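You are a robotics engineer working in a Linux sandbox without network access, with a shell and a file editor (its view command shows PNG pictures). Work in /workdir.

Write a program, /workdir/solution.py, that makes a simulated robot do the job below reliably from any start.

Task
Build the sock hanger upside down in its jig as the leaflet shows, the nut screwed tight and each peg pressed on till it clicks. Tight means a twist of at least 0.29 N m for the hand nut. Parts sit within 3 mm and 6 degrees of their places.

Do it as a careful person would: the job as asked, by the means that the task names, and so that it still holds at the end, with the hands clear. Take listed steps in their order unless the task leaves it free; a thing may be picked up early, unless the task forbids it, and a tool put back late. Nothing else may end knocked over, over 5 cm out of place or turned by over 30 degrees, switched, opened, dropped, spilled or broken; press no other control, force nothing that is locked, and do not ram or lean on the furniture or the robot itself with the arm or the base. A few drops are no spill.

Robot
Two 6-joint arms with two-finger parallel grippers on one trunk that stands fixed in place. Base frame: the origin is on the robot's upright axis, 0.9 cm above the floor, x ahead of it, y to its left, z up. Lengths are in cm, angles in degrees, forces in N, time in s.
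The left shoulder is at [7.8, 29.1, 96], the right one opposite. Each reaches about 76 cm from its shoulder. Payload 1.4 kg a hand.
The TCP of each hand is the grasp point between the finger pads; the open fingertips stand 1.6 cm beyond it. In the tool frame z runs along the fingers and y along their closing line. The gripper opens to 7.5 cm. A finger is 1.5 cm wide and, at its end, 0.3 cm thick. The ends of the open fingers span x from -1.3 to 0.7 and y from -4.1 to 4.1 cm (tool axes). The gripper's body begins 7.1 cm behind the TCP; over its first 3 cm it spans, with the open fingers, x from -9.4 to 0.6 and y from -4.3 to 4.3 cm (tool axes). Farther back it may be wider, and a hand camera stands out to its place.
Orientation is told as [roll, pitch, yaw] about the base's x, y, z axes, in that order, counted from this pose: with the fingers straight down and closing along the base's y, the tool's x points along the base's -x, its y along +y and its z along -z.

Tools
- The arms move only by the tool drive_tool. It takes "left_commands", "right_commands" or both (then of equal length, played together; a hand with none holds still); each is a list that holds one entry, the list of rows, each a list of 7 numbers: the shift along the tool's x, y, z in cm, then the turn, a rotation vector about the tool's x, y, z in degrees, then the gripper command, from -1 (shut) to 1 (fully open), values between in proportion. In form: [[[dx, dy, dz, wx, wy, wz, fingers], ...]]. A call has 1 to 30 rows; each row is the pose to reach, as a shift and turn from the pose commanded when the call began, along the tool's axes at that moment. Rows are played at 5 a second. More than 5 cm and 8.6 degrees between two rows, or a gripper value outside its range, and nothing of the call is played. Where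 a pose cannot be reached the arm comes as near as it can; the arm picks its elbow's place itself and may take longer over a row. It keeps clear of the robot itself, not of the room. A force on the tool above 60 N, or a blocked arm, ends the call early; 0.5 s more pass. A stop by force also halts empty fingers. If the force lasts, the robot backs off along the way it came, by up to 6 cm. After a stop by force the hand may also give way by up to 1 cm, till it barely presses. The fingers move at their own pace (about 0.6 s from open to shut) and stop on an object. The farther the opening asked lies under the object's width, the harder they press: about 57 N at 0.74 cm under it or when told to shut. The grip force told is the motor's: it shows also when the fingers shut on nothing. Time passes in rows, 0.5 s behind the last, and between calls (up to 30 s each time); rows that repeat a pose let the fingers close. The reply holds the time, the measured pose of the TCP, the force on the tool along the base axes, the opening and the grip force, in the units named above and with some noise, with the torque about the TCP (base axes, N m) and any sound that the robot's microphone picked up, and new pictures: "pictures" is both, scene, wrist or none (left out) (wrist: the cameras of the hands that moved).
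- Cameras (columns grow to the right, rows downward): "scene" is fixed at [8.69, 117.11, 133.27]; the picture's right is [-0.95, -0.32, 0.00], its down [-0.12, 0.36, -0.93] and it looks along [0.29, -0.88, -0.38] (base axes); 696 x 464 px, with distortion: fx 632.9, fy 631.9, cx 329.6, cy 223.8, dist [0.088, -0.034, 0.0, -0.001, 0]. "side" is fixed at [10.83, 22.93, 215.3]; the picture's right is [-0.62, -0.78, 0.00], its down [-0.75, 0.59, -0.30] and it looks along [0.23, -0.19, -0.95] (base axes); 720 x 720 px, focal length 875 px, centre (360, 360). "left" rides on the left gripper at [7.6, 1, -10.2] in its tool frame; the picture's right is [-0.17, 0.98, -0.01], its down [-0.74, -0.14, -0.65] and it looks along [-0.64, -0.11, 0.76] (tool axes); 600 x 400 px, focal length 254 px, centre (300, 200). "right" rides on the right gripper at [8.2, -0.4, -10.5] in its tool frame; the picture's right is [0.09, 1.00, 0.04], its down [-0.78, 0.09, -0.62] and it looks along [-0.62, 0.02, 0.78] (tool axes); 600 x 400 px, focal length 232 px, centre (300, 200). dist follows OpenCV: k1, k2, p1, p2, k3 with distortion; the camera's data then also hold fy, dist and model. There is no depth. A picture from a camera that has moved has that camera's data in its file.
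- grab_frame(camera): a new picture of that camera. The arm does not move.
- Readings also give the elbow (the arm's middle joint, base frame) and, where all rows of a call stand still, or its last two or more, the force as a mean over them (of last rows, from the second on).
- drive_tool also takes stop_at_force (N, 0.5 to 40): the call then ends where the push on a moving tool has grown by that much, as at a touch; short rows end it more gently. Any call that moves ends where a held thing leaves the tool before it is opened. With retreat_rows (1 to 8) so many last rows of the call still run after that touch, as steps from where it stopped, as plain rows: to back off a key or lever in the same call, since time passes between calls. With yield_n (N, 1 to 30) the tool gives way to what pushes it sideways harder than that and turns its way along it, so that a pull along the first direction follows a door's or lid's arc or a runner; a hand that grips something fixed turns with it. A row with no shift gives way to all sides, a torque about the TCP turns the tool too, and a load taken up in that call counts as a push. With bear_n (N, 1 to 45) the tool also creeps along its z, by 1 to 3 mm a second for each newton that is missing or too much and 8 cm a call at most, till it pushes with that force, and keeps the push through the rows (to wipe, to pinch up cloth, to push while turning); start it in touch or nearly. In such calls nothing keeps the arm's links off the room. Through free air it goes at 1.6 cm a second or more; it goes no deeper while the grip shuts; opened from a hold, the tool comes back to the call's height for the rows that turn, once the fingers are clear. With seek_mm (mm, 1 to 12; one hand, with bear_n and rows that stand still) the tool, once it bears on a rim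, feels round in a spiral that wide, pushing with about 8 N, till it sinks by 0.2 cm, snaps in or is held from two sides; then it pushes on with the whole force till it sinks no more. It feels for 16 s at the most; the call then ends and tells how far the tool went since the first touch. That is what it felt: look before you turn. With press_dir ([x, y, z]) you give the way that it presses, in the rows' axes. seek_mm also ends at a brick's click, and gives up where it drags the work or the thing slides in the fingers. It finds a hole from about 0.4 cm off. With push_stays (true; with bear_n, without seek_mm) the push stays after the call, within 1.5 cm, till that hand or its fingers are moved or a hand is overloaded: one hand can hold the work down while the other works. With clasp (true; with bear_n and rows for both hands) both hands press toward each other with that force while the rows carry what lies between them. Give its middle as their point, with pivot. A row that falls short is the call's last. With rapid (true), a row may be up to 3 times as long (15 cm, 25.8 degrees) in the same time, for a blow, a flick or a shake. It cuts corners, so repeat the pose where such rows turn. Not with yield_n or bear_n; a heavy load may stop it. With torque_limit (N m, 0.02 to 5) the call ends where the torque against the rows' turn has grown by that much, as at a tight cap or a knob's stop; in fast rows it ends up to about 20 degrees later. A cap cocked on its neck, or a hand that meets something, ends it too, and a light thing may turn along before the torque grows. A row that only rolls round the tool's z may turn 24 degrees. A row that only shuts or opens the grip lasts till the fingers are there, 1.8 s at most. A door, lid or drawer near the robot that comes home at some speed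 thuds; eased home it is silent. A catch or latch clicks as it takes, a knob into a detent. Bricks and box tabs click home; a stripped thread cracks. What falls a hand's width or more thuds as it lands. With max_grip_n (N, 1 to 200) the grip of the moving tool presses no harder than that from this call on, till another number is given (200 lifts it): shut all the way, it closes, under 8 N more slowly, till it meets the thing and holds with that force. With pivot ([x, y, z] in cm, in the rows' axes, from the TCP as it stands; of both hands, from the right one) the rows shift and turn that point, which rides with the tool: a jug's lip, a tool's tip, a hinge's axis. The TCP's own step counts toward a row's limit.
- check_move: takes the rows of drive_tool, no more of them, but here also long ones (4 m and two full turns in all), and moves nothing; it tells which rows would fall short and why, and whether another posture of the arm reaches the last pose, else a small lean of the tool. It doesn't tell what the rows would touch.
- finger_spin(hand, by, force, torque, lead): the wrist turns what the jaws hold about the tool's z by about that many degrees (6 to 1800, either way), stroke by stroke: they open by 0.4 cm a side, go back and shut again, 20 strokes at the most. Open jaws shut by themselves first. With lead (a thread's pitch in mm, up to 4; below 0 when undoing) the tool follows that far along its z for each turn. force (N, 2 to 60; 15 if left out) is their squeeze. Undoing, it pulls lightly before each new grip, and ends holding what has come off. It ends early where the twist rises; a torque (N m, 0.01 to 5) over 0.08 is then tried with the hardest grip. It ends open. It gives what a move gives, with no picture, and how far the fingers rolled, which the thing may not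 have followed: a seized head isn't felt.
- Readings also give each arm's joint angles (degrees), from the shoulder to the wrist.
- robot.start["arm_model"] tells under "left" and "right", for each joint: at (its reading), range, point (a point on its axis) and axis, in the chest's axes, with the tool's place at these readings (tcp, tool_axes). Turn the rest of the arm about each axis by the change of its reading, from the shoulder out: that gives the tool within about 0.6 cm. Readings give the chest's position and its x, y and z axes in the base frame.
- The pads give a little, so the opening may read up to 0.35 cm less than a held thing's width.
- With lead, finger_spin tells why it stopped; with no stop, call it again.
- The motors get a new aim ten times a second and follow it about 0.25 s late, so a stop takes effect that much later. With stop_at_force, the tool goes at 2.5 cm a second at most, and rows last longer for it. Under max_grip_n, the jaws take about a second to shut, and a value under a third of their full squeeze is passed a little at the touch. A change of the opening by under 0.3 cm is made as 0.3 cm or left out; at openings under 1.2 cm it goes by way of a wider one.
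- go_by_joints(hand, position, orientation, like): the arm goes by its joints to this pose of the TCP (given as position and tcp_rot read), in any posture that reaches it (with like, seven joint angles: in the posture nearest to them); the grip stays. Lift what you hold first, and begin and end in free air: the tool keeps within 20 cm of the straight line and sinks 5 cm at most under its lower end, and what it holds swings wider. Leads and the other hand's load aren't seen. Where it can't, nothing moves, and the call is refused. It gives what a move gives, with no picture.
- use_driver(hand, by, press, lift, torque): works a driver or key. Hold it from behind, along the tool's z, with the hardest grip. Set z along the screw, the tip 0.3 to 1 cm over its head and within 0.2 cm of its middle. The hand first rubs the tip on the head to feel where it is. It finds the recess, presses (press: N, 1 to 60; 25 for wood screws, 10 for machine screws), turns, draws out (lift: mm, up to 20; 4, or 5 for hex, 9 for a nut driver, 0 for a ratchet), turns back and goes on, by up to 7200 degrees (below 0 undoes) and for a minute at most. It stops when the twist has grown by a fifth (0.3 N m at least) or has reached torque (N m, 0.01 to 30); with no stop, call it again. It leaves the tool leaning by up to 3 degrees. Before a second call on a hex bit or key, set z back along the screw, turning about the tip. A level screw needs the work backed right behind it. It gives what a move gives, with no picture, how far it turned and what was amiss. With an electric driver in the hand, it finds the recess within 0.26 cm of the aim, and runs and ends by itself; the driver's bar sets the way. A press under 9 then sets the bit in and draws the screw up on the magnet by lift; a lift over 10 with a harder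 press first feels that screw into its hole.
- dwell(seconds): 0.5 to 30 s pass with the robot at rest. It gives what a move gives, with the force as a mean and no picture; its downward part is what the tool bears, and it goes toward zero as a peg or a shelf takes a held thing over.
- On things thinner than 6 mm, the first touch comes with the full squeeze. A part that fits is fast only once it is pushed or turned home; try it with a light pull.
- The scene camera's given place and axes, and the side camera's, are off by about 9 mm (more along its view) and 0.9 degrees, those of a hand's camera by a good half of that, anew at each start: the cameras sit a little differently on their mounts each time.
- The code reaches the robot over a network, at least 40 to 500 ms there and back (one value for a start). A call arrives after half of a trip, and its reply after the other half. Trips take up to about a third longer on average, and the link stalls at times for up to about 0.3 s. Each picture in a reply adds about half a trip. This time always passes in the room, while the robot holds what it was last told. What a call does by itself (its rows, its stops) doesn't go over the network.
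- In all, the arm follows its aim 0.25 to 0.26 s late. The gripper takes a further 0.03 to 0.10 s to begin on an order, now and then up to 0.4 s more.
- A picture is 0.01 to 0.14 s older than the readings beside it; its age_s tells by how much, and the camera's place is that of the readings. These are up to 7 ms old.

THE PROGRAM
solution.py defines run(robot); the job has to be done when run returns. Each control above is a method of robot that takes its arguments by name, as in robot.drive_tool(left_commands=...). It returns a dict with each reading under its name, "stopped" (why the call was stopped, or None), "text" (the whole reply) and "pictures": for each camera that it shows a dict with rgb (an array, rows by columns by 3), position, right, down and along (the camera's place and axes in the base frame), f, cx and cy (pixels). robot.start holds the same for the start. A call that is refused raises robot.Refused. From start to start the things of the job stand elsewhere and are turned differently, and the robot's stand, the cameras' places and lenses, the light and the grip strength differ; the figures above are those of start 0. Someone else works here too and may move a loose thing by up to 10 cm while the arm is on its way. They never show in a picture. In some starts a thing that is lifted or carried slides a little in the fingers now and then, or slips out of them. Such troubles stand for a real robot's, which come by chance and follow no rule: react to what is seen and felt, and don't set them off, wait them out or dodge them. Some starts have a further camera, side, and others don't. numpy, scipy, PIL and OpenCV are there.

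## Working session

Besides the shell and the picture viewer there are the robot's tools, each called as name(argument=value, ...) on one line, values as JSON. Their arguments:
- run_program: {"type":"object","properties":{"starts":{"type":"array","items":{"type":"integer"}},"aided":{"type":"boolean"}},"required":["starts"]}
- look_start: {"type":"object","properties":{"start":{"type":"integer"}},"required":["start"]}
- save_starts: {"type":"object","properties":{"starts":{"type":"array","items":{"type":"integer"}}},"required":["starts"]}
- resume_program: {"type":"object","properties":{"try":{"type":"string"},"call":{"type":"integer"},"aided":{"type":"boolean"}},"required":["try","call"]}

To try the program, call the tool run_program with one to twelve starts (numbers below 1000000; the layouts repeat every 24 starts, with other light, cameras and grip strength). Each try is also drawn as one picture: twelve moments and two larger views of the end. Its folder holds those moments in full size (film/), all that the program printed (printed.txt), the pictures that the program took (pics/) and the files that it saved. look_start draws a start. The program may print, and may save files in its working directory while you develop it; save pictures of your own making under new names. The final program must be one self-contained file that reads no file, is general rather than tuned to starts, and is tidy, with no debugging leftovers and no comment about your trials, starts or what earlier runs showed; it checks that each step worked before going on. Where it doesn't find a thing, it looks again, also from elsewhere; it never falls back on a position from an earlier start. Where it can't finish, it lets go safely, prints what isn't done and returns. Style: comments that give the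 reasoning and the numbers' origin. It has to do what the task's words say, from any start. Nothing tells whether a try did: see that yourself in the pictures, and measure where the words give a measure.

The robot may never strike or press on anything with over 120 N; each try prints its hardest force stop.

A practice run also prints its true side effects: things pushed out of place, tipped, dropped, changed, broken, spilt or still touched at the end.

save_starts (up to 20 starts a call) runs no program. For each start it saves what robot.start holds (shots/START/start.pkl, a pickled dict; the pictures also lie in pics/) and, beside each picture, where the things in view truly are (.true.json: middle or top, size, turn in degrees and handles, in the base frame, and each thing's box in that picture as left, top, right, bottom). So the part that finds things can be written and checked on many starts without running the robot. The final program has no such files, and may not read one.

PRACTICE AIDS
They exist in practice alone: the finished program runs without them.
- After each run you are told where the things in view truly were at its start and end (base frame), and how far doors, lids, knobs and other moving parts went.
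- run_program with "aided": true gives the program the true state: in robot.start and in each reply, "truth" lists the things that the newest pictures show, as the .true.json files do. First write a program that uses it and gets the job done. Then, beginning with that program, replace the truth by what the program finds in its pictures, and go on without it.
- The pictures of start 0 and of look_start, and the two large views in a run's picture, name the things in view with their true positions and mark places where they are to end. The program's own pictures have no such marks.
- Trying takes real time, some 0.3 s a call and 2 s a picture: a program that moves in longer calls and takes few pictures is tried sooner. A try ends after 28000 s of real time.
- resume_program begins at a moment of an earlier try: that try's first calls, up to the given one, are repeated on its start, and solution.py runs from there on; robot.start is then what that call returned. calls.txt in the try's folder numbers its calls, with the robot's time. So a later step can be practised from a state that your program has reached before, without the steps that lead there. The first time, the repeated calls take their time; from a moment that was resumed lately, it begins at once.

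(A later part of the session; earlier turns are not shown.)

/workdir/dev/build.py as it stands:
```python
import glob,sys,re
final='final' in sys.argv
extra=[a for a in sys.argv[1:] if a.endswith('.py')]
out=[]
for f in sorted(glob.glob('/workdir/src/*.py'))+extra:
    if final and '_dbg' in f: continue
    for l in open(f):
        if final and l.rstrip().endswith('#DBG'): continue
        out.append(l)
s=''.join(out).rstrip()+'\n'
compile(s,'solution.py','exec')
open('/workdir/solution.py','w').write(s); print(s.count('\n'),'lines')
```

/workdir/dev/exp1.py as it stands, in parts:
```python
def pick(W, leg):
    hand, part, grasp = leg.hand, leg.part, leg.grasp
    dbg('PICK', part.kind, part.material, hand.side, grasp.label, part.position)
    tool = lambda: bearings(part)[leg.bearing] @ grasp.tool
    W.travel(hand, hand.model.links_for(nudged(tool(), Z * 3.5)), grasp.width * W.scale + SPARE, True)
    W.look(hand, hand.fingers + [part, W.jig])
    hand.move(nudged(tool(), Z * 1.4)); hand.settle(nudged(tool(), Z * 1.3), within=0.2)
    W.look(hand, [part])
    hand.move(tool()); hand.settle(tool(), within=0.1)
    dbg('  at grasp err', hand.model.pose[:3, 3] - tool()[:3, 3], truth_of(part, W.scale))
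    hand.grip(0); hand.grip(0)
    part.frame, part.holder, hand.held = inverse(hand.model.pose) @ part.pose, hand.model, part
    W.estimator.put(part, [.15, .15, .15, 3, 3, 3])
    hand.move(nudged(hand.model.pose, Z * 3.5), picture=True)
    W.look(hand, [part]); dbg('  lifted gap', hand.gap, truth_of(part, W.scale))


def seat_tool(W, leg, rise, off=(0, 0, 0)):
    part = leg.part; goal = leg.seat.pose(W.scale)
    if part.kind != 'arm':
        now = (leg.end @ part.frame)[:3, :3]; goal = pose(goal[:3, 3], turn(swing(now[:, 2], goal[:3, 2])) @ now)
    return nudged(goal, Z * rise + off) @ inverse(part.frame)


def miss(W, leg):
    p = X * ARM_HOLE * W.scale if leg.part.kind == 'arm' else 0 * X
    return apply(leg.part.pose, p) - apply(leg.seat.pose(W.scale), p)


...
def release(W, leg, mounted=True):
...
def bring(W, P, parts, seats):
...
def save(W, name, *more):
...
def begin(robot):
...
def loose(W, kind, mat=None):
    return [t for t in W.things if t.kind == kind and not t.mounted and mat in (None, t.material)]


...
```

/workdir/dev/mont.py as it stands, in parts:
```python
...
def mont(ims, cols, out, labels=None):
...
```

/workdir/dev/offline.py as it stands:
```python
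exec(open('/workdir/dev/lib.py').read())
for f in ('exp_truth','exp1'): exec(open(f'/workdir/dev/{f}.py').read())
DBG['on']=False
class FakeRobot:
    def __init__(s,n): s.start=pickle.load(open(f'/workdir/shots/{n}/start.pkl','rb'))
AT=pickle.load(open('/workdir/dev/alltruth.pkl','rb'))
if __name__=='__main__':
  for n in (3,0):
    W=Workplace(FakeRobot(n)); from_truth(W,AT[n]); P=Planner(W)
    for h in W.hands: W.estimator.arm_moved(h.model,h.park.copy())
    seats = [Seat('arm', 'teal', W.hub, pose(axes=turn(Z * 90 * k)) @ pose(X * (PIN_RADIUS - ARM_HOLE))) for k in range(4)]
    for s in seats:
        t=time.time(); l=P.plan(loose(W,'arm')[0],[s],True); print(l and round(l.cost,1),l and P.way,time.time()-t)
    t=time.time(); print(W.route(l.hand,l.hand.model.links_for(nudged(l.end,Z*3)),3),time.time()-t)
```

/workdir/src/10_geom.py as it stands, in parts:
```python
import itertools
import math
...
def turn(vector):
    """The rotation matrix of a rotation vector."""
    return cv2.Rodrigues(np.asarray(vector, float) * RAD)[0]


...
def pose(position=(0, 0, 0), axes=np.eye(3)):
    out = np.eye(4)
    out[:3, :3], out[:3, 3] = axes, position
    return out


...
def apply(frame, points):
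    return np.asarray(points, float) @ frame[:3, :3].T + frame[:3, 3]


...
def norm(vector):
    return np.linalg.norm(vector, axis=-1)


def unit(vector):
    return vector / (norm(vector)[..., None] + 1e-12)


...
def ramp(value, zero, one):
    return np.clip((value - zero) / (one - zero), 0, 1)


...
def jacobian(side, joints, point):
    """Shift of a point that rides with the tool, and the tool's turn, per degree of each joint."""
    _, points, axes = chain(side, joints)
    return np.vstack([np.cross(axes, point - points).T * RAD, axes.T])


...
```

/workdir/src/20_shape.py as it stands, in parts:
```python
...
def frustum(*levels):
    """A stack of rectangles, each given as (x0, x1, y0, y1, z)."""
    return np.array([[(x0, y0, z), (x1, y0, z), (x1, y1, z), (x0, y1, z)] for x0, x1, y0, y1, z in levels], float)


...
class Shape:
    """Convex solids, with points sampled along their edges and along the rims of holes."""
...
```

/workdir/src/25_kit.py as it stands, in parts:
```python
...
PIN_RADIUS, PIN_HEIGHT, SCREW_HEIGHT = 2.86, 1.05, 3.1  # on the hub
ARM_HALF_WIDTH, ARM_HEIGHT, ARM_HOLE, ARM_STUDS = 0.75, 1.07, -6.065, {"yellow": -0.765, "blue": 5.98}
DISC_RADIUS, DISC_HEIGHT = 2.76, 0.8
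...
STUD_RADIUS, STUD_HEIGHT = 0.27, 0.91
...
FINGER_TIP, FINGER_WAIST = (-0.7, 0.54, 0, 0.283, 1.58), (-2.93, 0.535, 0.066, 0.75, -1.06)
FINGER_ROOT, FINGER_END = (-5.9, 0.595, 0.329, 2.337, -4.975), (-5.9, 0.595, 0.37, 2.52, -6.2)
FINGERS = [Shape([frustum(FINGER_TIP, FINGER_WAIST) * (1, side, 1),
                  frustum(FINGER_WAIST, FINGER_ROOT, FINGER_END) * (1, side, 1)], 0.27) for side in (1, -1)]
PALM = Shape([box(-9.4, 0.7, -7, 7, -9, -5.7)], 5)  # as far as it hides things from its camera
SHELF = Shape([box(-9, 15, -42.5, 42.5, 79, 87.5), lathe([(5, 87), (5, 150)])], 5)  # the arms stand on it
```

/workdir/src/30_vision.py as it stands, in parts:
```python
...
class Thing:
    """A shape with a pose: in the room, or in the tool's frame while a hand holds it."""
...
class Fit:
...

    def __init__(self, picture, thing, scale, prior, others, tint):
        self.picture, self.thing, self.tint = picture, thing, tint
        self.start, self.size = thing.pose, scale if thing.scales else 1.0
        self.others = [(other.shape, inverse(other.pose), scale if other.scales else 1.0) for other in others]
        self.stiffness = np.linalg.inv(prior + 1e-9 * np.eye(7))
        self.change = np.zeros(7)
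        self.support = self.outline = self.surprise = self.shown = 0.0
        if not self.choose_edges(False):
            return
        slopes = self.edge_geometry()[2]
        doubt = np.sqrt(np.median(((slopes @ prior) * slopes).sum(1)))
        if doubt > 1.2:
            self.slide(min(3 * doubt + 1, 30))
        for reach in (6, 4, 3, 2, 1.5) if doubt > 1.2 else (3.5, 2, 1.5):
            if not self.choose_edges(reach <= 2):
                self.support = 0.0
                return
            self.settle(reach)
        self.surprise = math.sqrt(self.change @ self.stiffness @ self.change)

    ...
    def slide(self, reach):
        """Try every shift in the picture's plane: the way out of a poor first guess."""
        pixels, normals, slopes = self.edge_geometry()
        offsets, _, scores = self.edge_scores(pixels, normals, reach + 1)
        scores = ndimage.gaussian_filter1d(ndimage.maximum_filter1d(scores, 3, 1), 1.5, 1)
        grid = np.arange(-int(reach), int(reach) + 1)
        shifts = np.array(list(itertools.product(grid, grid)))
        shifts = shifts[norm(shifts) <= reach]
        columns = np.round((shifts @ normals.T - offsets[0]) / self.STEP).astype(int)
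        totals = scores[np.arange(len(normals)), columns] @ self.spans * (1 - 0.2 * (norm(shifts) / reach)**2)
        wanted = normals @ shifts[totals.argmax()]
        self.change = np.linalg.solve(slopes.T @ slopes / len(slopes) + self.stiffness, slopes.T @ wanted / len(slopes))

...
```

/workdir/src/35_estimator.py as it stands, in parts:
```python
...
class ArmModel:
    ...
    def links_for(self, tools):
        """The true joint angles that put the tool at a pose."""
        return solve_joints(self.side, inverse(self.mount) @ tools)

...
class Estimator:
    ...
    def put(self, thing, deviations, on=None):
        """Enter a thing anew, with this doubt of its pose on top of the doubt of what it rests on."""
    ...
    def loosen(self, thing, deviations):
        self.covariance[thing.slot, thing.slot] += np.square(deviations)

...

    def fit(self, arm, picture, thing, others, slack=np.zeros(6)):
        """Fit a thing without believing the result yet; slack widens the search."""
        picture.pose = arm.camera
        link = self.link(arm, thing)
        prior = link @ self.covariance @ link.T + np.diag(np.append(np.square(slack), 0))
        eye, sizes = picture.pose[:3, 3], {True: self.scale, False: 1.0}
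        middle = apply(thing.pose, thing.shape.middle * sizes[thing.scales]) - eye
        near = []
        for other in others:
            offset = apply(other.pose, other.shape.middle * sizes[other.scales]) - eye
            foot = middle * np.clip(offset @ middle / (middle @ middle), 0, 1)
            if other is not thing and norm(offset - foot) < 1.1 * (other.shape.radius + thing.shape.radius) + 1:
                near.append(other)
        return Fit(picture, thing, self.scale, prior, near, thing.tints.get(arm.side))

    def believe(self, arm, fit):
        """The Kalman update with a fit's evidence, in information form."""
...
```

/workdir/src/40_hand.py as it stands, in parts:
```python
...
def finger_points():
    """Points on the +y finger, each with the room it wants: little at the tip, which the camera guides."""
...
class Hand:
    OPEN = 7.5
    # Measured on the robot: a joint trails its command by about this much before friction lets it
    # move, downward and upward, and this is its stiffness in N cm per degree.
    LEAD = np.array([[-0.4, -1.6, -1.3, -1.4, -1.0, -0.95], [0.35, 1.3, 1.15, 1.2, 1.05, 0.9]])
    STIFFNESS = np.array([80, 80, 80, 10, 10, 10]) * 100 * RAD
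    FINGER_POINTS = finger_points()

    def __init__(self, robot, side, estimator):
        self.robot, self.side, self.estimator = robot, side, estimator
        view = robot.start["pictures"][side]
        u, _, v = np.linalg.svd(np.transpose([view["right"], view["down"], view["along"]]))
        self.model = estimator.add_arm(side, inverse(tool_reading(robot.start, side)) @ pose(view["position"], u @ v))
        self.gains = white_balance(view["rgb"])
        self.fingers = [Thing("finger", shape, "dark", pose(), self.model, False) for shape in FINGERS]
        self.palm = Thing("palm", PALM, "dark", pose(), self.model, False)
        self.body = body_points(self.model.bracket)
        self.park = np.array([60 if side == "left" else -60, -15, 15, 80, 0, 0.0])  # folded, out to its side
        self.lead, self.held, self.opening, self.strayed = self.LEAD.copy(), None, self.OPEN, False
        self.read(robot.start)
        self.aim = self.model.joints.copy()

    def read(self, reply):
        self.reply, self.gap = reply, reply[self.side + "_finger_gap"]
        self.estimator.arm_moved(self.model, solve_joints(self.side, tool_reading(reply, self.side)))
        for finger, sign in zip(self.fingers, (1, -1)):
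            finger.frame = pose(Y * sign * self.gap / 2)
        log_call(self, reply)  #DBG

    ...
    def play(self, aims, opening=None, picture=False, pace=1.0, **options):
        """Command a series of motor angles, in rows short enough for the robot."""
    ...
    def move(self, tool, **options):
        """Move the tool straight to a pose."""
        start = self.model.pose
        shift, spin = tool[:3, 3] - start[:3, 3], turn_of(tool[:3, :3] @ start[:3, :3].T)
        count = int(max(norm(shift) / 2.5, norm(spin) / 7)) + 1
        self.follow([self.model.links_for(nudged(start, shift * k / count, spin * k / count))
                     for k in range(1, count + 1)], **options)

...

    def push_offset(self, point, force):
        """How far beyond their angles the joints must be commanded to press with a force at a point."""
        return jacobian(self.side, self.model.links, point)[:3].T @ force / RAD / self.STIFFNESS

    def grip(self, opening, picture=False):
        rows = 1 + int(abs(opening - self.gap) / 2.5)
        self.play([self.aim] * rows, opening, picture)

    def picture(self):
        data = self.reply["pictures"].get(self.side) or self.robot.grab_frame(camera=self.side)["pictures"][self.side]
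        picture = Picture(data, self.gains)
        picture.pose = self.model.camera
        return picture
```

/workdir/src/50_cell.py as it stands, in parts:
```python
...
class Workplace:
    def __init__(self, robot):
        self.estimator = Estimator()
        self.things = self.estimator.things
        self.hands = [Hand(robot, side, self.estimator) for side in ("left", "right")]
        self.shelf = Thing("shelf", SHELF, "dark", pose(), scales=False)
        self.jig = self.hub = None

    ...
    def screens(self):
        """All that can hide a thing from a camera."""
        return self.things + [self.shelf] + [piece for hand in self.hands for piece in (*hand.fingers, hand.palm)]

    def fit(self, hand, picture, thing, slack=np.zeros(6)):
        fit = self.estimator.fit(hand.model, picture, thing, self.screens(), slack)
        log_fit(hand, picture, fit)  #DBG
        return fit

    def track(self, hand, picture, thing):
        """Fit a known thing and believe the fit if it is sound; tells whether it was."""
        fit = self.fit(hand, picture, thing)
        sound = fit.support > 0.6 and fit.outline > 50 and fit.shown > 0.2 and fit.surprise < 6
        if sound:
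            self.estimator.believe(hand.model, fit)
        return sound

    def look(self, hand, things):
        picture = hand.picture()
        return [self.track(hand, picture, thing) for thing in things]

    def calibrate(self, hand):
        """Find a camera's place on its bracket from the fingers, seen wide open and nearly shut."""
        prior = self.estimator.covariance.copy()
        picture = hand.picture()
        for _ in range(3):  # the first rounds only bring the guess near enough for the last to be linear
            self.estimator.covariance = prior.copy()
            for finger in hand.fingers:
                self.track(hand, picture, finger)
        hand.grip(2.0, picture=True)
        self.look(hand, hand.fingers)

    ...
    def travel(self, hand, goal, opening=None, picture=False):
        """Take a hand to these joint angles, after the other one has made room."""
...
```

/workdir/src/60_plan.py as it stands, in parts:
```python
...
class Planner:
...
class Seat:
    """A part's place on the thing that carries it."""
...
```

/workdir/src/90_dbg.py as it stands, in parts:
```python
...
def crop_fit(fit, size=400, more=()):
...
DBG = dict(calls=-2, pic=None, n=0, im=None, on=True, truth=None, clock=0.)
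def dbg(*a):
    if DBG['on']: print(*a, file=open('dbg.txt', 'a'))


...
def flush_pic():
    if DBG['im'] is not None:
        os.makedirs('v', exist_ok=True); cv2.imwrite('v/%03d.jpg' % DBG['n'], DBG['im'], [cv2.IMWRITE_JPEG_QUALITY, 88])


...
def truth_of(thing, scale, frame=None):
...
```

View /workdir/pics/m.png

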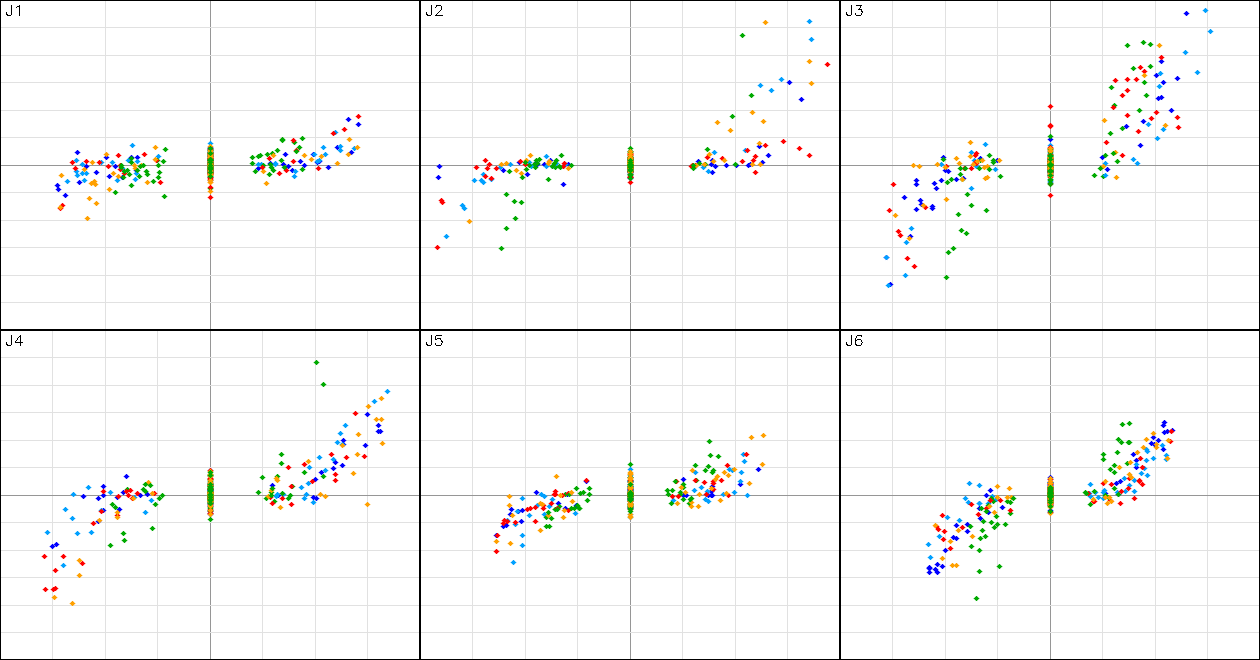

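```bash
cd /workdir
python - <<'EOF'
import re
def sub(f,a,b):
    s=open(f).read(); assert a in s,(f,a); open(f,'w').write(s.replace(a,b))
sub('src/10_geom.py','import itertools','import functools\nimport itertools')
sub('src/25_kit.py','''FINGERS = [Shape([frustum(FINGER_TIP, FINGER_WAIST) * (1, side, 1),
                  frustum(FINGER_WAIST, FINGER_ROOT, FINGER_END) * (1, side, 1)], 0.27) for side in (1, -1)]
''','')
s=open('src/25_kit.py').read().rstrip()+'''


@functools.lru_cache(64)
def fingers_at(gap):
    solids = frustum(FINGER_TIP, FINGER_WAIST), frustum(FINGER_WAIST, FINGER_ROOT, FINGER_END)
    return Shape([(solid + Y * gap / 2) * (1, side, 1) for side in (1, -1) for solid in solids], 0.27)


'''
open('src/25_kit.py','w').write(s)
sub('src/40_hand.py','''        self.fingers = [Thing("finger", shape, "dark", pose(), self.model, False) for shape in FINGERS]''','''        self.fingers = Thing("fingers", fingers_at(self.OPEN), "dark", pose(), self.model, False)''')
sub('src/40_hand.py','''        for finger, sign in zip(self.fingers, (1, -1)):
            finger.frame = pose(Y * sign * self.gap / 2)
''','''        self.fingers.shape = fingers_at(self.gap)
''')
sub('src/50_cell.py','(*hand.fingers, hand.palm)','(hand.fingers, hand.palm)')
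sub('src/50_cell.py','''            for finger in hand.fingers:
                self.track(hand, picture, finger)
''','''            self.track(hand, picture, hand.fingers)
''')
sub('src/50_cell.py','self.look(hand, hand.fingers)','self.look(hand, [hand.fingers])')
sub('dev/exp1.py','hand.fingers + [part, W.jig]','[hand.fingers, part, W.jig]')
EOF
cat > dev/t_fingers.py <<'EOF'
__name__='x'; exec(open('/workdir/dev/offline.py').read())
res=[]
for n in [*range(20),*range(24,44)]:
    W=Workplace(FakeRobot(n))
    for h in W.hands:
        prior=W.estimator.covariance.copy(); pic=h.picture(); S=[]
        for i in range(3):
            W.estimator.covariance=prior.copy(); f=W.fit(h,pic,h.fingers); S.append(f.support)
            if f.support>0.3: W.estimator.believe(h.model,f)
        res.append((f.support,n,h.side,np.array(S),h.model.errors[6:12].copy(),crop_fit(f,420)))
res.sort(key=lambda r:r[0])
for r in res[:10]: print(r[1:5])
E=np.array([r[4] for r in res]); print(E.mean(0),E.std(0),np.abs(E).max(0),np.median([r[0] for r in res]))
mont([r[5][90:330] for r in res[:6]],3,'pics/m.png',[str(r[1:3]) for r in res[:6]])
EOF
python dev/t_fingers.py
```

```text
(29, 'right', array([0.42, 0.43, 0.44]), array([-0.27, -0.38,  0.09, -0.17,  0.28, -0.73]))
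(5, 'right', array([0.84, 0.79, 0.79]), array([ 0.76, -0.13, -0.29, -0.06, -0.38,  0.67]))
(37, 'right', array([0.85, 0.85, 0.85]), array([-0.17,  0.35,  1.07, -0.49,  0.35, -0.02]))
(1, 'left', array([0.9 , 0.87, 0.87]), array([ 0.26, -0.54, -0.03,  0.42,  0.27,  0.38]))
(6, 'left', array([0.49, 0.44, 0.89]), array([-0.2 ,  0.17,  1.11,  0.35, -0.21,  0.66]))
(9, 'left', array([0.82, 0.89, 0.89]), array([-1.18,  0.25,  0.86, -0.09, -0.84,  0.4 ]))
(31, 'left', array([0.9 , 0.89, 0.89]), array([-0.26,  0.14, -0.08,  0.72, -0.48,  0.31]))
(28, 'right', array([0.91, 0.9 , 0.89]), array([-0.07,  0.22,  0.18,  0.26, -0.49,  0.37]))
(1, 'right', array([0.91, 0.9 , 0.89]), array([ 0.07,  0.28, -0.15, -0.06, -0.03,  0.09]))
(17, 'left', array([0.92, 0.92, 0.9 ]), array([ 0.08,  0.5 , -0.33,  0.16, -0.09,  0.33]))
[-0.06  0.05  0.04  0.04 -0.23  0.02] [0.49 0.33 0.47 0.36 0.33 0.34] [1.18 0.81 1.15 1.03 0.87 0.73] 0.9147535982435255
```

View /workdir/pics/m.png

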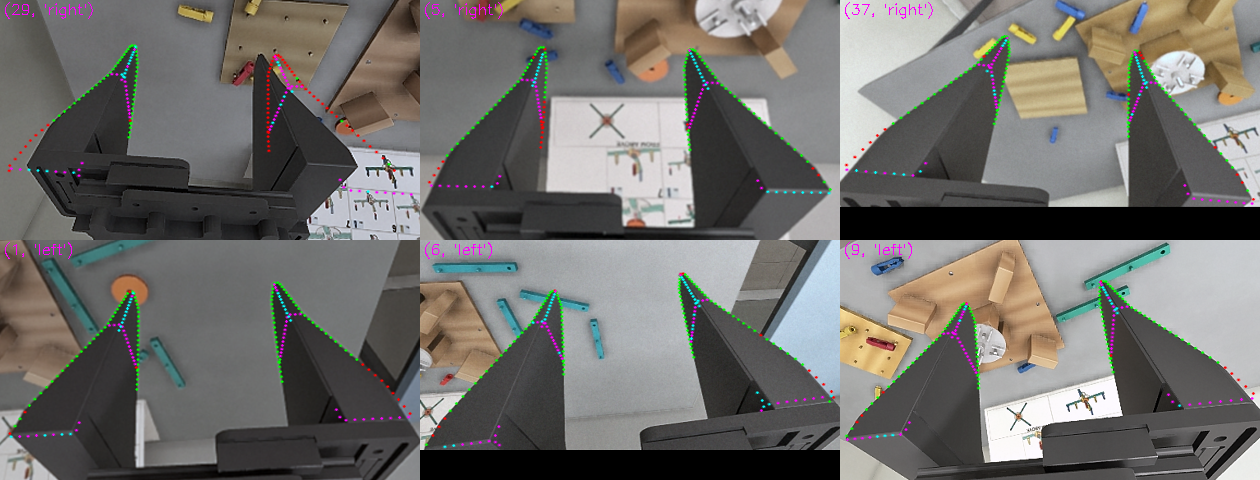

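```bash
cd /workdir && cat > dev/sub.py <<'EOF'
def sub(f,a,b):
    f=f if '/' in f else __import__('glob').glob(f'/workdir/src/{f}*')[0]
    s=open(f).read(); assert s.count(a)==1,(f,s.count(a),a); open(f,'w').write(s.replace(a,b))
def between(f,a,b,new):
    f=f if '/' in f else __import__('glob').glob(f'/workdir/src/{f}*')[0]
    s=open(f).read(); assert s.count(a)==1,(f,s.count(a),a); i=s.index(a); j=s.index(b,i+1) if b else len(s); open(f,'w').write(s[:i]+new+s[j:])
EOF
python - <<'EOF'
exec(open('/workdir/dev/sub.py').read())
sub('30','def __init__(self, picture, thing, scale, prior, others, tint):','def __init__(self, picture, thing, scale, prior, others, tint, guess):')
sub('30','        self.change = np.zeros(7)\n','        self.change = np.append(guess, np.zeros(7 - len(guess)))\n')
sub('30','self.change = np.linalg.solve(slopes.T @ slopes','self.change += np.linalg.solve(slopes.T @ slopes')
sub('35','def fit(self, arm, picture, thing, others, slack=np.zeros(6)):','def fit(self, arm, picture, thing, others, slack=np.zeros(6), guess=()):')
sub('35','slack widens the search.','slack widens the search, guess shifts its start.')
sub('35','thing.tints.get(arm.side))\n','thing.tints.get(arm.side), guess)\n')
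sub('50','''    def fit(self, hand, picture, thing, slack=np.zeros(6)):
        fit = self.estimator.fit(hand.model, picture, thing, self.screens(), slack)''','''    def fit(self, hand, picture, thing, slack=np.zeros(6), guess=()):
        fit = self.estimator.fit(hand.model, picture, thing, self.screens(), slack, guess)''')
between('50','        prior = self.estimator.covariance.copy()','        hand.grip(2.0','''        prior, picture = self.estimator.covariance.copy(), hand.picture()
        # The first rounds only bring the guess near enough for the last to be linear.
        for depths in (np.arange(-1.5, 1.6, 0.5), [0], [0]):
            self.estimator.covariance = prior.copy()
            fit = max((self.fit(hand, picture, hand.fingers, guess=picture.pose[:3, 2] * depth) for depth in depths),
                      key=lambda fit: fit.support)
            if fit.support > 0.6:
                self.estimator.believe(hand.model, fit)
''')
sub('40','''    FINGER_POINTS = finger_points()
''','''    PULSE_GAIN = np.array([0.25, 0.5, 0.5, 0.38, 0.28, 0.38])  # the share of a one-row pulse, beyond the lead, that it follows
    FINGER_POINTS = finger_points()
''')
sub('40','''    def push_offset(''','''    def hop(self, point, step, drop, lift=True):
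        """Lift a point of the held part, shift it by a level step, and let it down till it bears or has dropped.

        The shoulder alone lifts and lowers, so friction holds the other joints just where they are. The wrist
        makes the step by a short pulse, which it follows only in part: that is finer than a steady command.
        """
        rates = jacobian(self.side, self.model.links, point)[:3]
        wanted = np.zeros(6)
        wanted[[1, 3, 4]] = np.linalg.solve(rates[:, [1, 3, 4]], np.append(step, 0))
        before = self.model.joints
        middle = before + self.lead.mean(0)
        pulse = np.sign(wanted) * ramp(np.abs(wanted), 0.02, 0.06) * self.threshold + wanted / self.PULSE_GAIN
        pulse[1] = 0
        up, down = np.eye(6)[1] * (self.lead[0, 1] - 0.6 + min(wanted[1], 0)), np.eye(6)[1] * (self.lead[1, 1] + wanted[1] - drop / rates[2, 1])
        # The wrist leans against the landing, but by less than would move it in the air.
        brace = np.clip(self.push_offset(point, -Z * 2), 0.6 * self.lead[0], 0.6 * self.lead[1]) * (0, 0, 0, 1, 1, 1)
        self.play([middle + up, middle + up + pulse, middle + 0.5 * down, middle + down + brace] if lift else
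                  [middle + pulse, middle + 0.5 * down, middle + down + brace], picture=True)
        dbg('     hop want', wanted, 'got', self.model.joints - before)  #DBG

    def push_offset(''')
sub('40','''        self.read(robot.start)
''','''        self.threshold = 1.2 * (self.LEAD[1] - self.LEAD[0]) / 2
        self.read(robot.start)
''')
EOF
cat > dev/exp1_run.py <<'EOF'


TOPS = dict(arm=PIN_HEIGHT, disc=SCREW_HEIGHT - ARM_HEIGHT, nut=SCREW_HEIGHT - ARM_HEIGHT - DISC_HEIGHT, peg=STUD_HEIGHT)


def hole(W, part):
    return apply(part.pose, X * ARM_HOLE * W.scale * (part.kind == 'arm'))


def sight(W, leg):
    W.estimator.loosen(leg.part, [.03, .02, .03, .3, .7, .3]); W.estimator.loosen(leg.seat.base, [.03, .03, .01, .05, .05, .3])
    return W.look(leg.hand, [leg.part, leg.seat.base])


def thread(W, leg, off=np.zeros(3), n=14):
    hand, part = leg.hand, leg.part; top = TOPS[part.kind] * W.scale
    W.travel(hand, hand.model.links_for(seat_tool(W, leg, top + 1.6, off)), picture=True)
    W.estimator.loosen(part, [.05, .02, .05, .3, 2, .3])
    W.look(hand, [part, leg.seat.base, W.jig])
    hand.move(seat_tool(W, leg, top + 0.6, off), picture=True); sight(W, leg)
    m = miss(W, leg); dbg('  hover', m, truth_of(part, W.scale))
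    if norm(m[:2]) > 0.35:
        hand.move(seat_tool(W, leg, top + 0.5, off), picture=True); sight(W, leg)
        m = miss(W, leg); dbg('  hover', m, truth_of(part, W.scale))
    grid = np.stack(np.meshgrid(*[np.arange(-.35, .351, .025)] * 2), -1).reshape(-1, 2)
    belief = np.exp(-norm(grid) / 0.05); aim = np.zeros(2)
    for i in range(n):
        p = hole(W, part); air = max(m[2] - top, 0) if i == 0 else 0
        r = jacobian(hand.side, hand.model.links, p)[:3, 1]
        hand.hop(p, aim - m[:2] + air * r[:2] / r[2], air + 0.7, i > 0)
        moved = hole(W, part) - p
        ok = sight(W, leg); raw = m = miss(W, leg)
        if m[2] < top - 0.35:
            dbg('  IN after', i + 1, m, 'moved', moved, truth_of(part, W.scale)); return True
        ray = unit(p - hand.model.camera[:3, 3]); C = 0.25**2 * np.outer(ray, ray) + 0.03**2 * np.eye(3)
        m = m - C[2] * (m[2] - top) / (C[2, 2] + 0.04**2)
        belief *= 1 - 0.8 * ramp(norm(grid - m[:2]), 0.08, 0.04)
        aim = grid[(np.exp(-(norm(grid[:, None] - grid) / .06)**2) @ belief).argmax()]
        dbg('  hop', i, ok, 'raw', raw, 'miss', m, 'moved', moved, 'next', aim, truth_of(part, W.scale))
    return False


def run(robot):
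    try:
        W = begin(robot); P = Planner(W)
        seats = [Seat('arm', 'teal', W.hub, pose(axes=turn(Z * 90 * k)) @ pose(X * (PIN_RADIUS - ARM_HOLE))) for k in range(4)]
        def fix(leg):
            leg.part.frame = leg.seat.pose(W.scale); W.estimator.put(leg.part, [.05, .05, .03, .3, .3, 1], leg.seat.base); W.look(leg.hand, [leg.part])
        def down(leg, rises):
            for rise in rises:
                leg.hand.move(seat_tool(W, leg, rise)); dbg('  down', rise, miss(W, leg), truth_of(leg.part, W.scale))
        for k in range(4):
            leg = bring(W, P, loose(W, 'arm'), [s for s in seats if not s.part])
            thread(W, leg)
            down(leg, (0.1,))
            release(W, leg); fix(leg)
        save(W, 'arms', seats)
        ds = Seat('disc', 'orange', W.hub, pose(Z * ARM_HEIGHT))
        leg = bring(W, P, loose(W, 'disc'), [ds])
        thread(W, leg)
        down(leg, (0.8, 0.1,))
        release(W, leg); fix(leg)
        save(W, 'disc', seats, ds)
        ns = Seat('nut', 'dark', ds.part, pose(Z * DISC_HEIGHT))
        leg = bring(W, P, loose(W, 'nut'), [ns])
        save(W, 'nut', seats, ds, leg)
        thread(W, leg, n=8)
        save(W, 'nut2', seats, ds, leg)
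    finally:
        flush_pic()
EOF
sed -i 's/dbg(.SAVED., name, .clock., DBG\[.clock.\])/dbg("SAVED", name, "clock", DBG["clock"])/' dev/exp1.py
python dev/build.py dev/exp_truth.py dev/exp1.py dev/exp1_run.py
```

```text
1526 lines
```

run_program(starts=[3,5], aided=true)

```text
start 3: the program ran to its end; ended at 313 s after 171 calls; force stops 0; side effects: hanger nut is still touched; picture: runs/014_start3/film.png
truly, at the start (base frame, cm): hanger arm middle [31.9, 18.1, 75.6], turned -89.0 degrees; hanger arm middle [41.1, 18.1, 75.6], turned 93.0 degrees; hanger arm middle [27.2, 2.9, 75.6], turned -84.0 degrees; hanger arm middle [38.6, 3.4, 75.6], turned 167.0 degrees; clamp disc middle [61.9, 6.8, 75.0], turned 38.0 degrees; swivel peg middle [38.4, -27.2, 75.3], turned -108.0 degrees; swivel peg middle [58.3, -43.1, 75.3], turned 177.0 degrees; swivel peg middle [51.4, -36.0, 75.7], turned -6.0 degrees; swivel peg middle [64.4, -17.1, 75.3], turned 169.0 degrees; swivel peg middle [63.9, -12.8, 75.3], turned 7.0 degrees; swivel peg middle [52.9, -52.1, 75.3], turned -111.0 degrees; swivel peg middle [29.8, -27.2, 75.3], turned 75.0 degrees; swivel peg middle [36.1, -32.9, 76.2], turned -38.0 degrees; hand nut middle [66.4, -32.5, 75.9], turned 64.0 degrees; swivel peg middle [32.5, -37.6, 75.3], turned 175.0 degrees; hanger hub middle [45.4, -12.1, 80.4], turned -87.0 degrees
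truly, at the end (base frame, cm): hanger arm middle [39.6, -18.6, 83.1], turned -132.0 degrees; hanger arm middle [51.8, -18.0, 83.1], turned -43.0 degrees; hanger arm middle [39.0, -6.4, 83.1], turned 139.0 degrees; hanger arm middle [52.3, -36.2, 75.4], turned 79.0 degrees; clamp disc middle [51.8, -9.3, 76.0], turned 32.0 degrees; swivel peg middle [38.4, -27.2, 75.3], turned -108.0 degrees; swivel peg middle [58.3, -43.1, 75.3], turned 177.0 degrees; swivel peg middle [54.2, -36.9, 75.3], turned -16.0 degrees; swivel peg middle [64.4, -17.1, 75.3], turned 169.0 degrees; swivel peg middle [63.9, -12.8, 75.3], turned 7.0 degrees; swivel peg middle [52.9, -52.1, 75.3], turned -111.0 degrees; swivel peg middle [29.8, -27.2, 75.3], turned 75.0 degrees; swivel peg middle [36.1, -32.9, 76.2], turned -38.0 degrees; hand nut middle [45.5, -12.1, 85.9], turned 48.0 degrees; swivel peg middle [32.5, -37.6, 75.3], turned 175.0 degrees; hanger hub middle [45.4, -12.2, 80.4], turned -87.0 degrees

start 5: the program crashed; ended at 88 s after 50 calls; force stops 0; side effects: hanger arm is still touched; picture: runs/014_start5/film.png
truly, at the start (base frame, cm): hanger arm middle [21.6, 17.2, 74.8], turned -89.0 degrees; hanger arm middle [32.6, 8.6, 74.8], turned 7.0 degrees; hanger arm middle [39.1, 17.3, 74.8], turned -62.0 degrees; hanger arm middle [32.3, 27.8, 74.8], turned -90.0 degrees; clamp disc middle [55.8, -14.6, 74.1], turned -15.0 degrees; swivel peg middle [27.6, -40.9, 74.9], turned 177.0 degrees; swivel peg middle [56.8, -20.9, 74.5], turned 29.0 degrees; swivel peg middle [42.1, -36.6, 75.4], turned -56.0 degrees; swivel peg middle [53.5, -33.9, 74.5], turned -70.0 degrees; swivel peg middle [25.9, -14.6, 75.4], turned 179.0 degrees; swivel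 peg middle [26.5, -8.9, 75.5], turned -97.0 degrees; swivel peg middle [31.6, -50.7, 74.5], turned -101.0 degrees; swivel peg middle [47.3, -33.6, 74.9], turned 11.0 degrees; hand nut middle [26.3, -0.3, 76.0], turned 60.0 degrees; swivel peg middle [42.8, -40.8, 75.4], turned -24.0 degrees; hanger hub middle [38.9, -7.7, 79.9], turned -91.0 degrees
truly, at the end (base frame, cm): hanger arm middle [32.2, -14.0, 82.8], turned -136.0 degrees; hanger arm middle [32.6, 8.6, 74.8], turned 7.0 degrees; hanger arm middle [39.1, 17.3, 74.8], turned -62.0 degrees; hanger arm middle [45.6, -1.1, 82.8], turned 45.0 degrees; clamp disc middle [55.8, -14.6, 74.1], turned -15.0 degrees; swivel peg middle [27.6, -40.9, 74.9], turned 177.0 degrees; swivel peg middle [56.8, -20.9, 74.5], turned 29.0 degrees; swivel peg middle [42.1, -36.6, 75.4], turned -56.0 degrees; swivel peg middle [53.5, -33.9, 74.5], turned -70.0 degrees; swivel peg middle [25.9, -14.6, 75.4], turned 179.0 degrees; swivel peg middle [26.5, -8.9, 75.5], turned -97.0 degrees; swivel peg middle [31.6, -50.7, 74.5], turned -101.0 degrees; swivel peg middle [47.3, -33.6, 74.9], turned 11.0 degrees; hand nut middle [26.3, -0.3, 76.0], turned 60.0 degrees; swivel peg middle [42.8, -40.8, 75.4], turned -24.0 degrees; hanger hub middle [39.0, -7.6, 79.9], turned -91.0 degrees
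Traceback (most recent call last):
  File "solution.py", line 1509, in run
    leg = bring(W, P, loose(W, 'arm'), [s for s in seats if not s.part])
  File "solution.py", line 1401, in bring
    pick(W, leg)
    ~~~~^^^^^^^^
  File "solution.py", line 1340, in pick
    W.travel(hand, hand.model.links_for(nudged(tool(), Z * 3.5)), grasp.width * W.scale + SPARE, True)
    ~~~~~~~~^^^^^^^^^^^^^^^^^^^^^^^^^^^^^^^^^^^^^^^^^^^^^^^^^^^^^^^^^^^^^^^^^^^^^^^^^^^^^^^^^^^^^^^^^^
  File "solution.py", line 1044, in travel
    path = self.route(hand, goal, hand.gap if opening is None else max(opening, hand.gap))
  File "solution.py", line 1035, in route
    raise Setback(f"no clear way for the {hand.side} arm")
<run_path>.Setback: no clear way for the left arm
```

```bash
cd /workdir; for s in 3 5; do grep -v "^   " runs/014_start$s/dbg.txt | grep -v "^pegs\|^PLAN\|at grasp" | sed 's/foot.*//; s/True, True//' | cut -c1-200; echo; done
```

```text
PICK arm teal right (-2.4, 0.22, 0, 34) [41.1  18.09 74.61]
  lifted gap 1.39 TRUE-est [ 0.14  0.02 -0.15] tilt 1/1 yaw 93.0/93 
  hover [-0.21 -0.09  1.43] TRUE-est [ 0.11 -0.15  0.  ] tilt 1/1 yaw -42.0/-42 
  hop 0 [] raw [0.27 0.09 1.16] miss [ 0.42 -0.04  1.02] moved [ 0.4   0.13 -0.31] next [0. 0.] TRUE-est [ 0.16 -0.11  0.06] tilt 0/0 yaw -42.0/-42 
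  hop 1 [] raw [-0.13  0.08  0.8 ] miss [-0.36  0.24  1.  ] moved [-0.41 -0.07 -0.46] next [0. 0.] TRUE-est [ 0.03 -0.11 -0.08] tilt 2/2 yaw -42.0/-42 
  IN after 3 [-0.14  0.01  0.28] moved [ 0.02 -0.24 -0.44] TRUE-est [ 0.05 -0.08 -0.  ] tilt 2/2 yaw -42.0/-42 
  down 0.1 [0.03 0.11 0.26] TRUE-est [ 0.03 -0.15 -0.09] tilt 0/0 yaw -43.0/-43 
  released [-0.07  0.03  0.19] TRUE-est [ 0.13 -0.07  0.04] tilt 0/1 yaw -43.0/-43 
PICK arm teal right (-2.4, 0.22, 180, 0) [27.17  2.91 74.59]
  lifted gap 1.4 TRUE-est [ 0.05  0.05 -0.06] tilt 1/1 yaw -84.0/-84 
  hover [0.03 0.07 1.6 ] TRUE-est [-0.04 -0.04  0.12] tilt 0/1 yaw 137.0/137 
  hop 0 [] raw [0.13 0.11 1.12] miss [0.2  0.05 1.02] moved [ 0.04  0.03 -0.51] next [0. 0.] TRUE-est [0.07 0.01 0.12] tilt 0/1 yaw 137.0/137 
  hop 1 [True, np.False_] raw [-0.16 -0.01  0.72] miss [-0.37  0.14  1.  ] moved [-0.29 -0.12 -0.42] next [0. 0.] TRUE-est [ 0.05 -0.07  0.1 ] tilt 1/1 yaw 137.0/137 
  hop 2 [True, np.False_] raw [-0.11  0.01  0.72] miss [-0.3   0.16  1.  ] moved [ 0.04  0.01 -0.02] next [0. 0.] TRUE-est [ 0.11 -0.08  0.14] tilt 1/1 yaw 137.0/137 
  hop 3 [True, np.False_] raw [-0.08 -0.04  0.73] miss [-0.27  0.11  1.  ] moved [ 0.03 -0.05  0.  ] next [0. 0.] TRUE-est [ 0.08 -0.04  0.06] tilt 1/1 yaw 137.0/137 
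  hop 4 [True, np.False_] raw [-0.07 -0.04  0.73] miss [-0.26  0.11  1.  ] moved [ 0.01 -0.    0.  ] next [0. 0.] TRUE-est [ 0.08 -0.04  0.07] tilt 1/1 yaw 137.0/137 
  hop 5 [True, np.False_] raw [-0.07 -0.03  0.73] miss [-0.26  0.12  1.  ] moved [0.   0.01 0.  ] next [0. 0.] TRUE-est [ 0.08 -0.04  0.07] tilt 1/1 yaw 137.0/137 
  IN after 7 [-0.12 -0.06  0.46] moved [-0.06 -0.04 -0.25] TRUE-est [ 0.03 -0.01  0.11] tilt 1/1 yaw 137.0/138 
  down 0.1 [0.02 0.04 0.15] TRUE-est [0.   0.02 0.17] tilt 1/0 yaw 138.0/138 
  released [-0.03  0.12  0.25] TRUE-est [ 0.13 -0.06  0.34] tilt 0/4 yaw 138.0/138 
PICK arm teal right (-2.4, 0.22, 180, 24) [31.92 18.08 74.61]
  lifted gap 1.39 TRUE-est [-0.07  0.04 -0.03] tilt 1/1 yaw -89.0/-89 
  hover [-0.15 -0.14  1.31] TRUE-est [0.02 0.   0.04] tilt 1/1 yaw -133.0/-133 
  IN after 1 [-0.11 -0.03  0.46] moved [-0.04 -0.01 -0.93] TRUE-est [-0.04 -0.06 -0.06] tilt 1/1 yaw -132.0/-132 
  down 0.1 [0.02 0.05 0.27] TRUE-est [-0.08 -0.01 -0.02] tilt 0/0 yaw -132.0/-132 
  released [-0.07  0.04  0.08] TRUE-est [-0.02  0.01  0.04] tilt 0/0 yaw -132.0/-132 
PICK arm teal right (-2.4, 0.22, 180, 0) [38.62  3.43 74.6 ]
  lifted gap 1.39 TRUE-est [-0.08  0.02  0.1 ] tilt 0/1 yaw 166.0/167 
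  released  TRUE-est [-0.66  0.51 -1.6 ] tilt 90/3 yaw 79.0/60 
PICK arm teal right (-2.4, 0.22, 0, 12) [ 53.01 -36.71  76.02]
  lifted gap 0.0 TRUE-est [-0.58  0.51 -4.94] tilt 90/3 yaw 79.0/60 
  hover [-0.1  -0.2   1.67] TRUE-est [  0.69 -12.03  -1.52] tilt 0/0 yaw -43.0/48 
  hop 0 [np.False_, True] raw [ 0.26 -0.    0.82] miss [ 0.2 -0.1  1. ] moved [ 0.28  0.2  -0.92] next [0. 0.] TRUE-est [  0.35 -12.23  -0.71] tilt 0/0 yaw -43.0/48 
  IN after 2 [0.04 0.14 0.51] moved [-0.18  0.15 -0.32] TRUE-est [-12.24  -0.68  -0.38] tilt 0/1 yaw 138.0/48 
  down 0.1 [-0.12 -0.06 -0.28] TRUE-est [-12.05  -0.51   0.43] tilt 0/1 yaw 138.0/48 
  released [ 0.06 -0.06 -0.3 ] TRUE-est [-12.19  -0.53   0.4 ] tilt 0/0 yaw 138.0/48 
SAVED arms clock 214.7
PICK disc orange right (0, 0.2, 0, 44) [61.88  6.82 74.57]
  lifted gap 5.29 TRUE-est [ 0.12 -0.02 -0.05] tilt 0/0 yaw 38.0/38 
  hover [-0.19  0.06  2.26] TRUE-est [ 0.16 -0.05  0.02] tilt 0/1 yaw 3.0/3 
  hop 0 [] raw [ 0.17 -0.1   1.96] miss [ 0.19 -0.1   1.96] moved [ 0.26 -0.08 -0.37] next [0. 0.] TRUE-est [ 0.12 -0.02  0.02] tilt 1/1 yaw 2.0/3 
  hop 1 [] raw [-0.06  0.06  1.79] miss [-0.43  0.12  1.92] moved [-0.15  0.12 -0.13] next [0. 0.] TRUE-est [ 0.13 -0.07 -0.02] tilt 1/1 yaw 3.0/3 
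  hop 2 [] raw [ 0.55 -0.01  1.95] miss [ 0.53 -0.01  1.95] moved [0.57 0.01 0.08] next [0. 0.] TRUE-est [ 0.11 -0.02  0.03] tilt 1/1 yaw 2.0/3 
  hop 3 [] raw [-0.05  0.08  1.8 ] miss [-0.41  0.13  1.92] moved [-0.54  0.02 -0.17] next [0. 0.] TRUE-est [ 0.07 -0.   -0.01] tilt 2/3 yaw 3.0/3 
  hop 4 [] raw [ 0.52 -0.    1.96] miss [ 0.52 -0.    1.96] moved [0.53 0.03 0.12] next [0. 0.] TRUE-est [ 0.12 -0.06  0.03] tilt 2/2 yaw 2.0/3 
  hop 5 [] raw [0.16 0.33 1.96] miss [0.16 0.33 1.96] moved [-0.31  0.22 -0.03] next [0. 0.] TRUE-est [ 0.14 -0.06  0.03] tilt 3/3 yaw 3.0/4 
  hop 6 [] raw [0.11 0.02 1.93] miss [0.06 0.03 1.95] moved [-0.07 -0.25 -0.03] next [-0.02  0.  ] TRUE-est [ 0.1  -0.08 -0.04] tilt 4/4 yaw 3.0/3 
  hop 7 [] raw [0.06 0.01 1.88] miss [-0.1   0.03  1.94] moved [-0.04 -0.02 -0.07] next [ 0.   -0.02] TRUE-est [ 0.13 -0.07  0.01] tilt 5/4 yaw 3.0/3 
  hop 8 [] raw [0.21 0.02 1.93] miss [0.16 0.03 1.95] moved [ 0.14 -0.02  0.05] next [ 0.   -0.02] TRUE-est [ 0.08 -0.06 -0.04] tilt 5/5 yaw 3.0/3 
  hop 9 [] raw [ 0.13 -0.05  1.91] miss [ 0.02 -0.04  1.95] moved [-0.09 -0.08 -0.02] next [-0.02  0.03] TRUE-est [ 0.06 -0.08 -0.02] tilt 6/6 yaw 3.0/3 
  hop 10 [] raw [0.08 0.05 1.88] miss [-0.09  0.07  1.94] moved [-0.04  0.06 -0.03] next [-0.02  0.  ] TRUE-est [ 0.1  -0.06  0.01] tilt 7/7 yaw 3.0/3 
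  hop 11 [] raw [0.17 0.05 1.91] miss [0.07 0.06 1.95] moved [0.07 0.04 0.02] next [-0.02  0.  ] TRUE-est [ 0.11 -0.08 -0.02] tilt 8/7 yaw 3.0/3 
  hop 12 [] raw [ 0.09 -0.01  1.87] miss [-0.1   0.02  1.94] moved [-0.05 -0.04 -0.02] next [-0.02  0.  ] TRUE-est [ 0.07 -0.02  0.02] tilt 9/9 yaw 3.0/3 
  hop 13 [] raw [0.19 0.05 1.82] miss [-0.11  0.1   1.93] moved [ 0.11  0.01 -0.01] next [-0.02  0.  ] TRUE-est [ 0.17 -0.07  0.07] tilt 10/11 yaw 3.0/3 
  down 0.8 [0.31 0.19 1.93] TRUE-est [ 0.14 -0.11  0.05] tilt 2/1 yaw 3.0/3 
  down 0.1 [0.96 0.5  1.9 ] TRUE-est [ 0.09 -0.11  0.19] tilt 4/3 yaw 3.0/3 
  released [1.1  0.47 2.06] TRUE-est [ 5.26  2.32 -9.47] tilt 0/4 yaw 32.0/3 
SAVED disc clock 274.4
PICK nut dark right (0, 0.3, 0, 34) [ 66.42 -32.48  74.62]
  lifted gap 2.5 TRUE-est [-0.04  0.02 -0.02] tilt 0/1 yaw 64.0/64 
SAVED nut clock 291.3
  hover [-0.26  0.05  1.56] TRUE-est [ 0.17 -0.15 -0.08] tilt 0/1 yaw 48.0/49 
  hop 0 [True, np.False_] raw [ 0.25 -0.01  1.2 ] miss [ 0.27 -0.03  1.19] moved [ 0.52 -0.07 -0.37] next [0. 0.] TRUE-est [ 0.19 -0.1  -0.02] tilt 1/0 yaw 48.0/49 
  hop 1 [True, np.False_] raw [-0.12 -0.03  0.94] miss [-0.46  0.22  1.16] moved [-0.36 -0.03 -0.27] next [0. 0.] TRUE-est [ 0.03 -0.07 -0.05] tilt 0/1 yaw 48.0/49 
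  hop 2 [True, np.False_] raw [-0.11 -0.08  0.88] miss [-0.5   0.23  1.15] moved [ 0.02 -0.05 -0.06] next [0. 0.] TRUE-est [ 0.02 -0.02  0.01] tilt 0/1 yaw 48.0/49 
  hop 3 [True, np.False_] raw [-0.09 -0.09  0.89] miss [-0.49  0.22  1.15] moved [ 0.02 -0.01  0.  ] next [0. 0.] TRUE-est [0.01 0.08 0.  ] tilt 0/1 yaw 48.0/50 
  hop 4 [True, np.False_] raw [-0.09 -0.1   0.9 ] miss [-0.47  0.19  1.15] moved [ 0.01 -0.02  0.01] next [0. 0.] TRUE-est [ 0.01  0.09 -0.01] tilt 0/1 yaw 48.0/50 
  hop 5 [True, np.False_] raw [-0.09 -0.1   0.9 ] miss [-0.46  0.19  1.15] moved [ 0. -0.  0.] next [0. 0.] TRUE-est [ 0.1   0.09 -0.01] tilt 0/1 yaw 48.0/50 
  hop 6 [True, np.False_] raw [-0.09 -0.11  0.89] miss [-0.48  0.2   1.15] moved [-0.   -0.   -0.01] next [0. 0.] TRUE-est [ 0.   0.1 -0. ] tilt 0/1 yaw 48.0/50 
  hop 7 [True, np.False_] raw [-0.09 -0.1   0.89] miss [-0.47  0.2   1.15] moved [0. 0. 0.] next [0. 0.] TRUE-est [ 0.1   0.09 -0.01] tilt 0/1 yaw 48.0/50 
SAVED nut2 clock 312.9

PICK arm teal left (-2.4, 0.22, 0, 0) [32.31 27.82 73.7 ]
  lifted gap 1.51 TRUE-est [ 0.09 -0.03  0.09] tilt 0/1 yaw -90.0/-90 
  hover [-0.08 -0.28  1.61] TRUE-est [-0.04  0.05  0.07] tilt 1/0 yaw 44.0/44 
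  hop 0 [] raw [0.14 0.16 1.28] miss [0.2 0.2 1.1] moved [ 0.16  0.35 -0.34] next [0. 0.] TRUE-est [-0.04  0.04  0.08] tilt 2/1 yaw 44.0/44 
  hop 1 [] raw [-0.05  0.05  0.77] miss [-0.15 -0.03  1.08] moved [-0.14  0.02 -0.59] next [0. 0.] TRUE-est [-0.07  0.02 -0.03] tilt 1/1 yaw 44.0/44 
  IN after 3 [-0.05  0.08  0.51] moved [ 0.02  0.08 -0.22] TRUE-est [0.04 0.15 0.01] tilt 2/1 yaw 44.0/44 
  down 0.1 [-0.05 -0.09  0.25] TRUE-est [-0.01  0.04 -0.08] tilt 0/1 yaw 45.0/45 
  released [0.01 0.07 0.67] TRUE-est [-0.06 -0.12 -0.24] tilt 0/3 yaw 45.0/45 
PICK arm teal left (-2.4, 0.22, 0, 0) [21.54 17.17 73.71]
  lifted gap 1.51 TRUE-est [0.07 0.08 0.07] tilt 1/1 yaw -90.0/-90 
  hover [-0.01  0.05  0.37] TRUE-est [-0.1   0.01  0.02] tilt 1/1 yaw -137.0/-136 
  hop 0 [] raw [ 0.1  -0.23  1.23] miss [ 0.06 -0.25  1.09] moved [ 0.24 -0.47  0.78] next [0. 0.] TRUE-est [-0.06  0.06  0.05] tilt 1/1 yaw -136.0/-136 
  hop 1 [] raw [ 0.16 -0.09  1.27] miss [ 0.11 -0.13  1.1 ] moved [0.06 0.12 0.03] next [0. 0.] TRUE-est [-0.12  0.03 -0.01] tilt 0/1 yaw -136.0/-136 
  hop 2 [] raw [0.13 0.01 1.19] miss [ 0.1  -0.01  1.09] moved [-0.02  0.08 -0.22] next [0. 0.] TRUE-est [-0.11 -0.06  0.03] tilt 0/1 yaw -136.0/-136 
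  IN after 4 [0.01 0.03 0.7 ] moved [-0.07  0.02 -0.39] TRUE-est [-0.12  0.02 -0.03] tilt 1/1 yaw -136.0/-136 
  down 0.1 [0.02 0.09 0.25] TRUE-est [-0.12  0.05 -0.13] tilt 0/1 yaw -136.0/-136 
  released [-0.15 -0.12  0.3 ] TRUE-est [ 0.04  0.17 -0.08] tilt 2/2 yaw -136.0/-136 
PICK arm teal left (-2.4, 0.22, 0, 24) [39.13 17.28 73.66]
```

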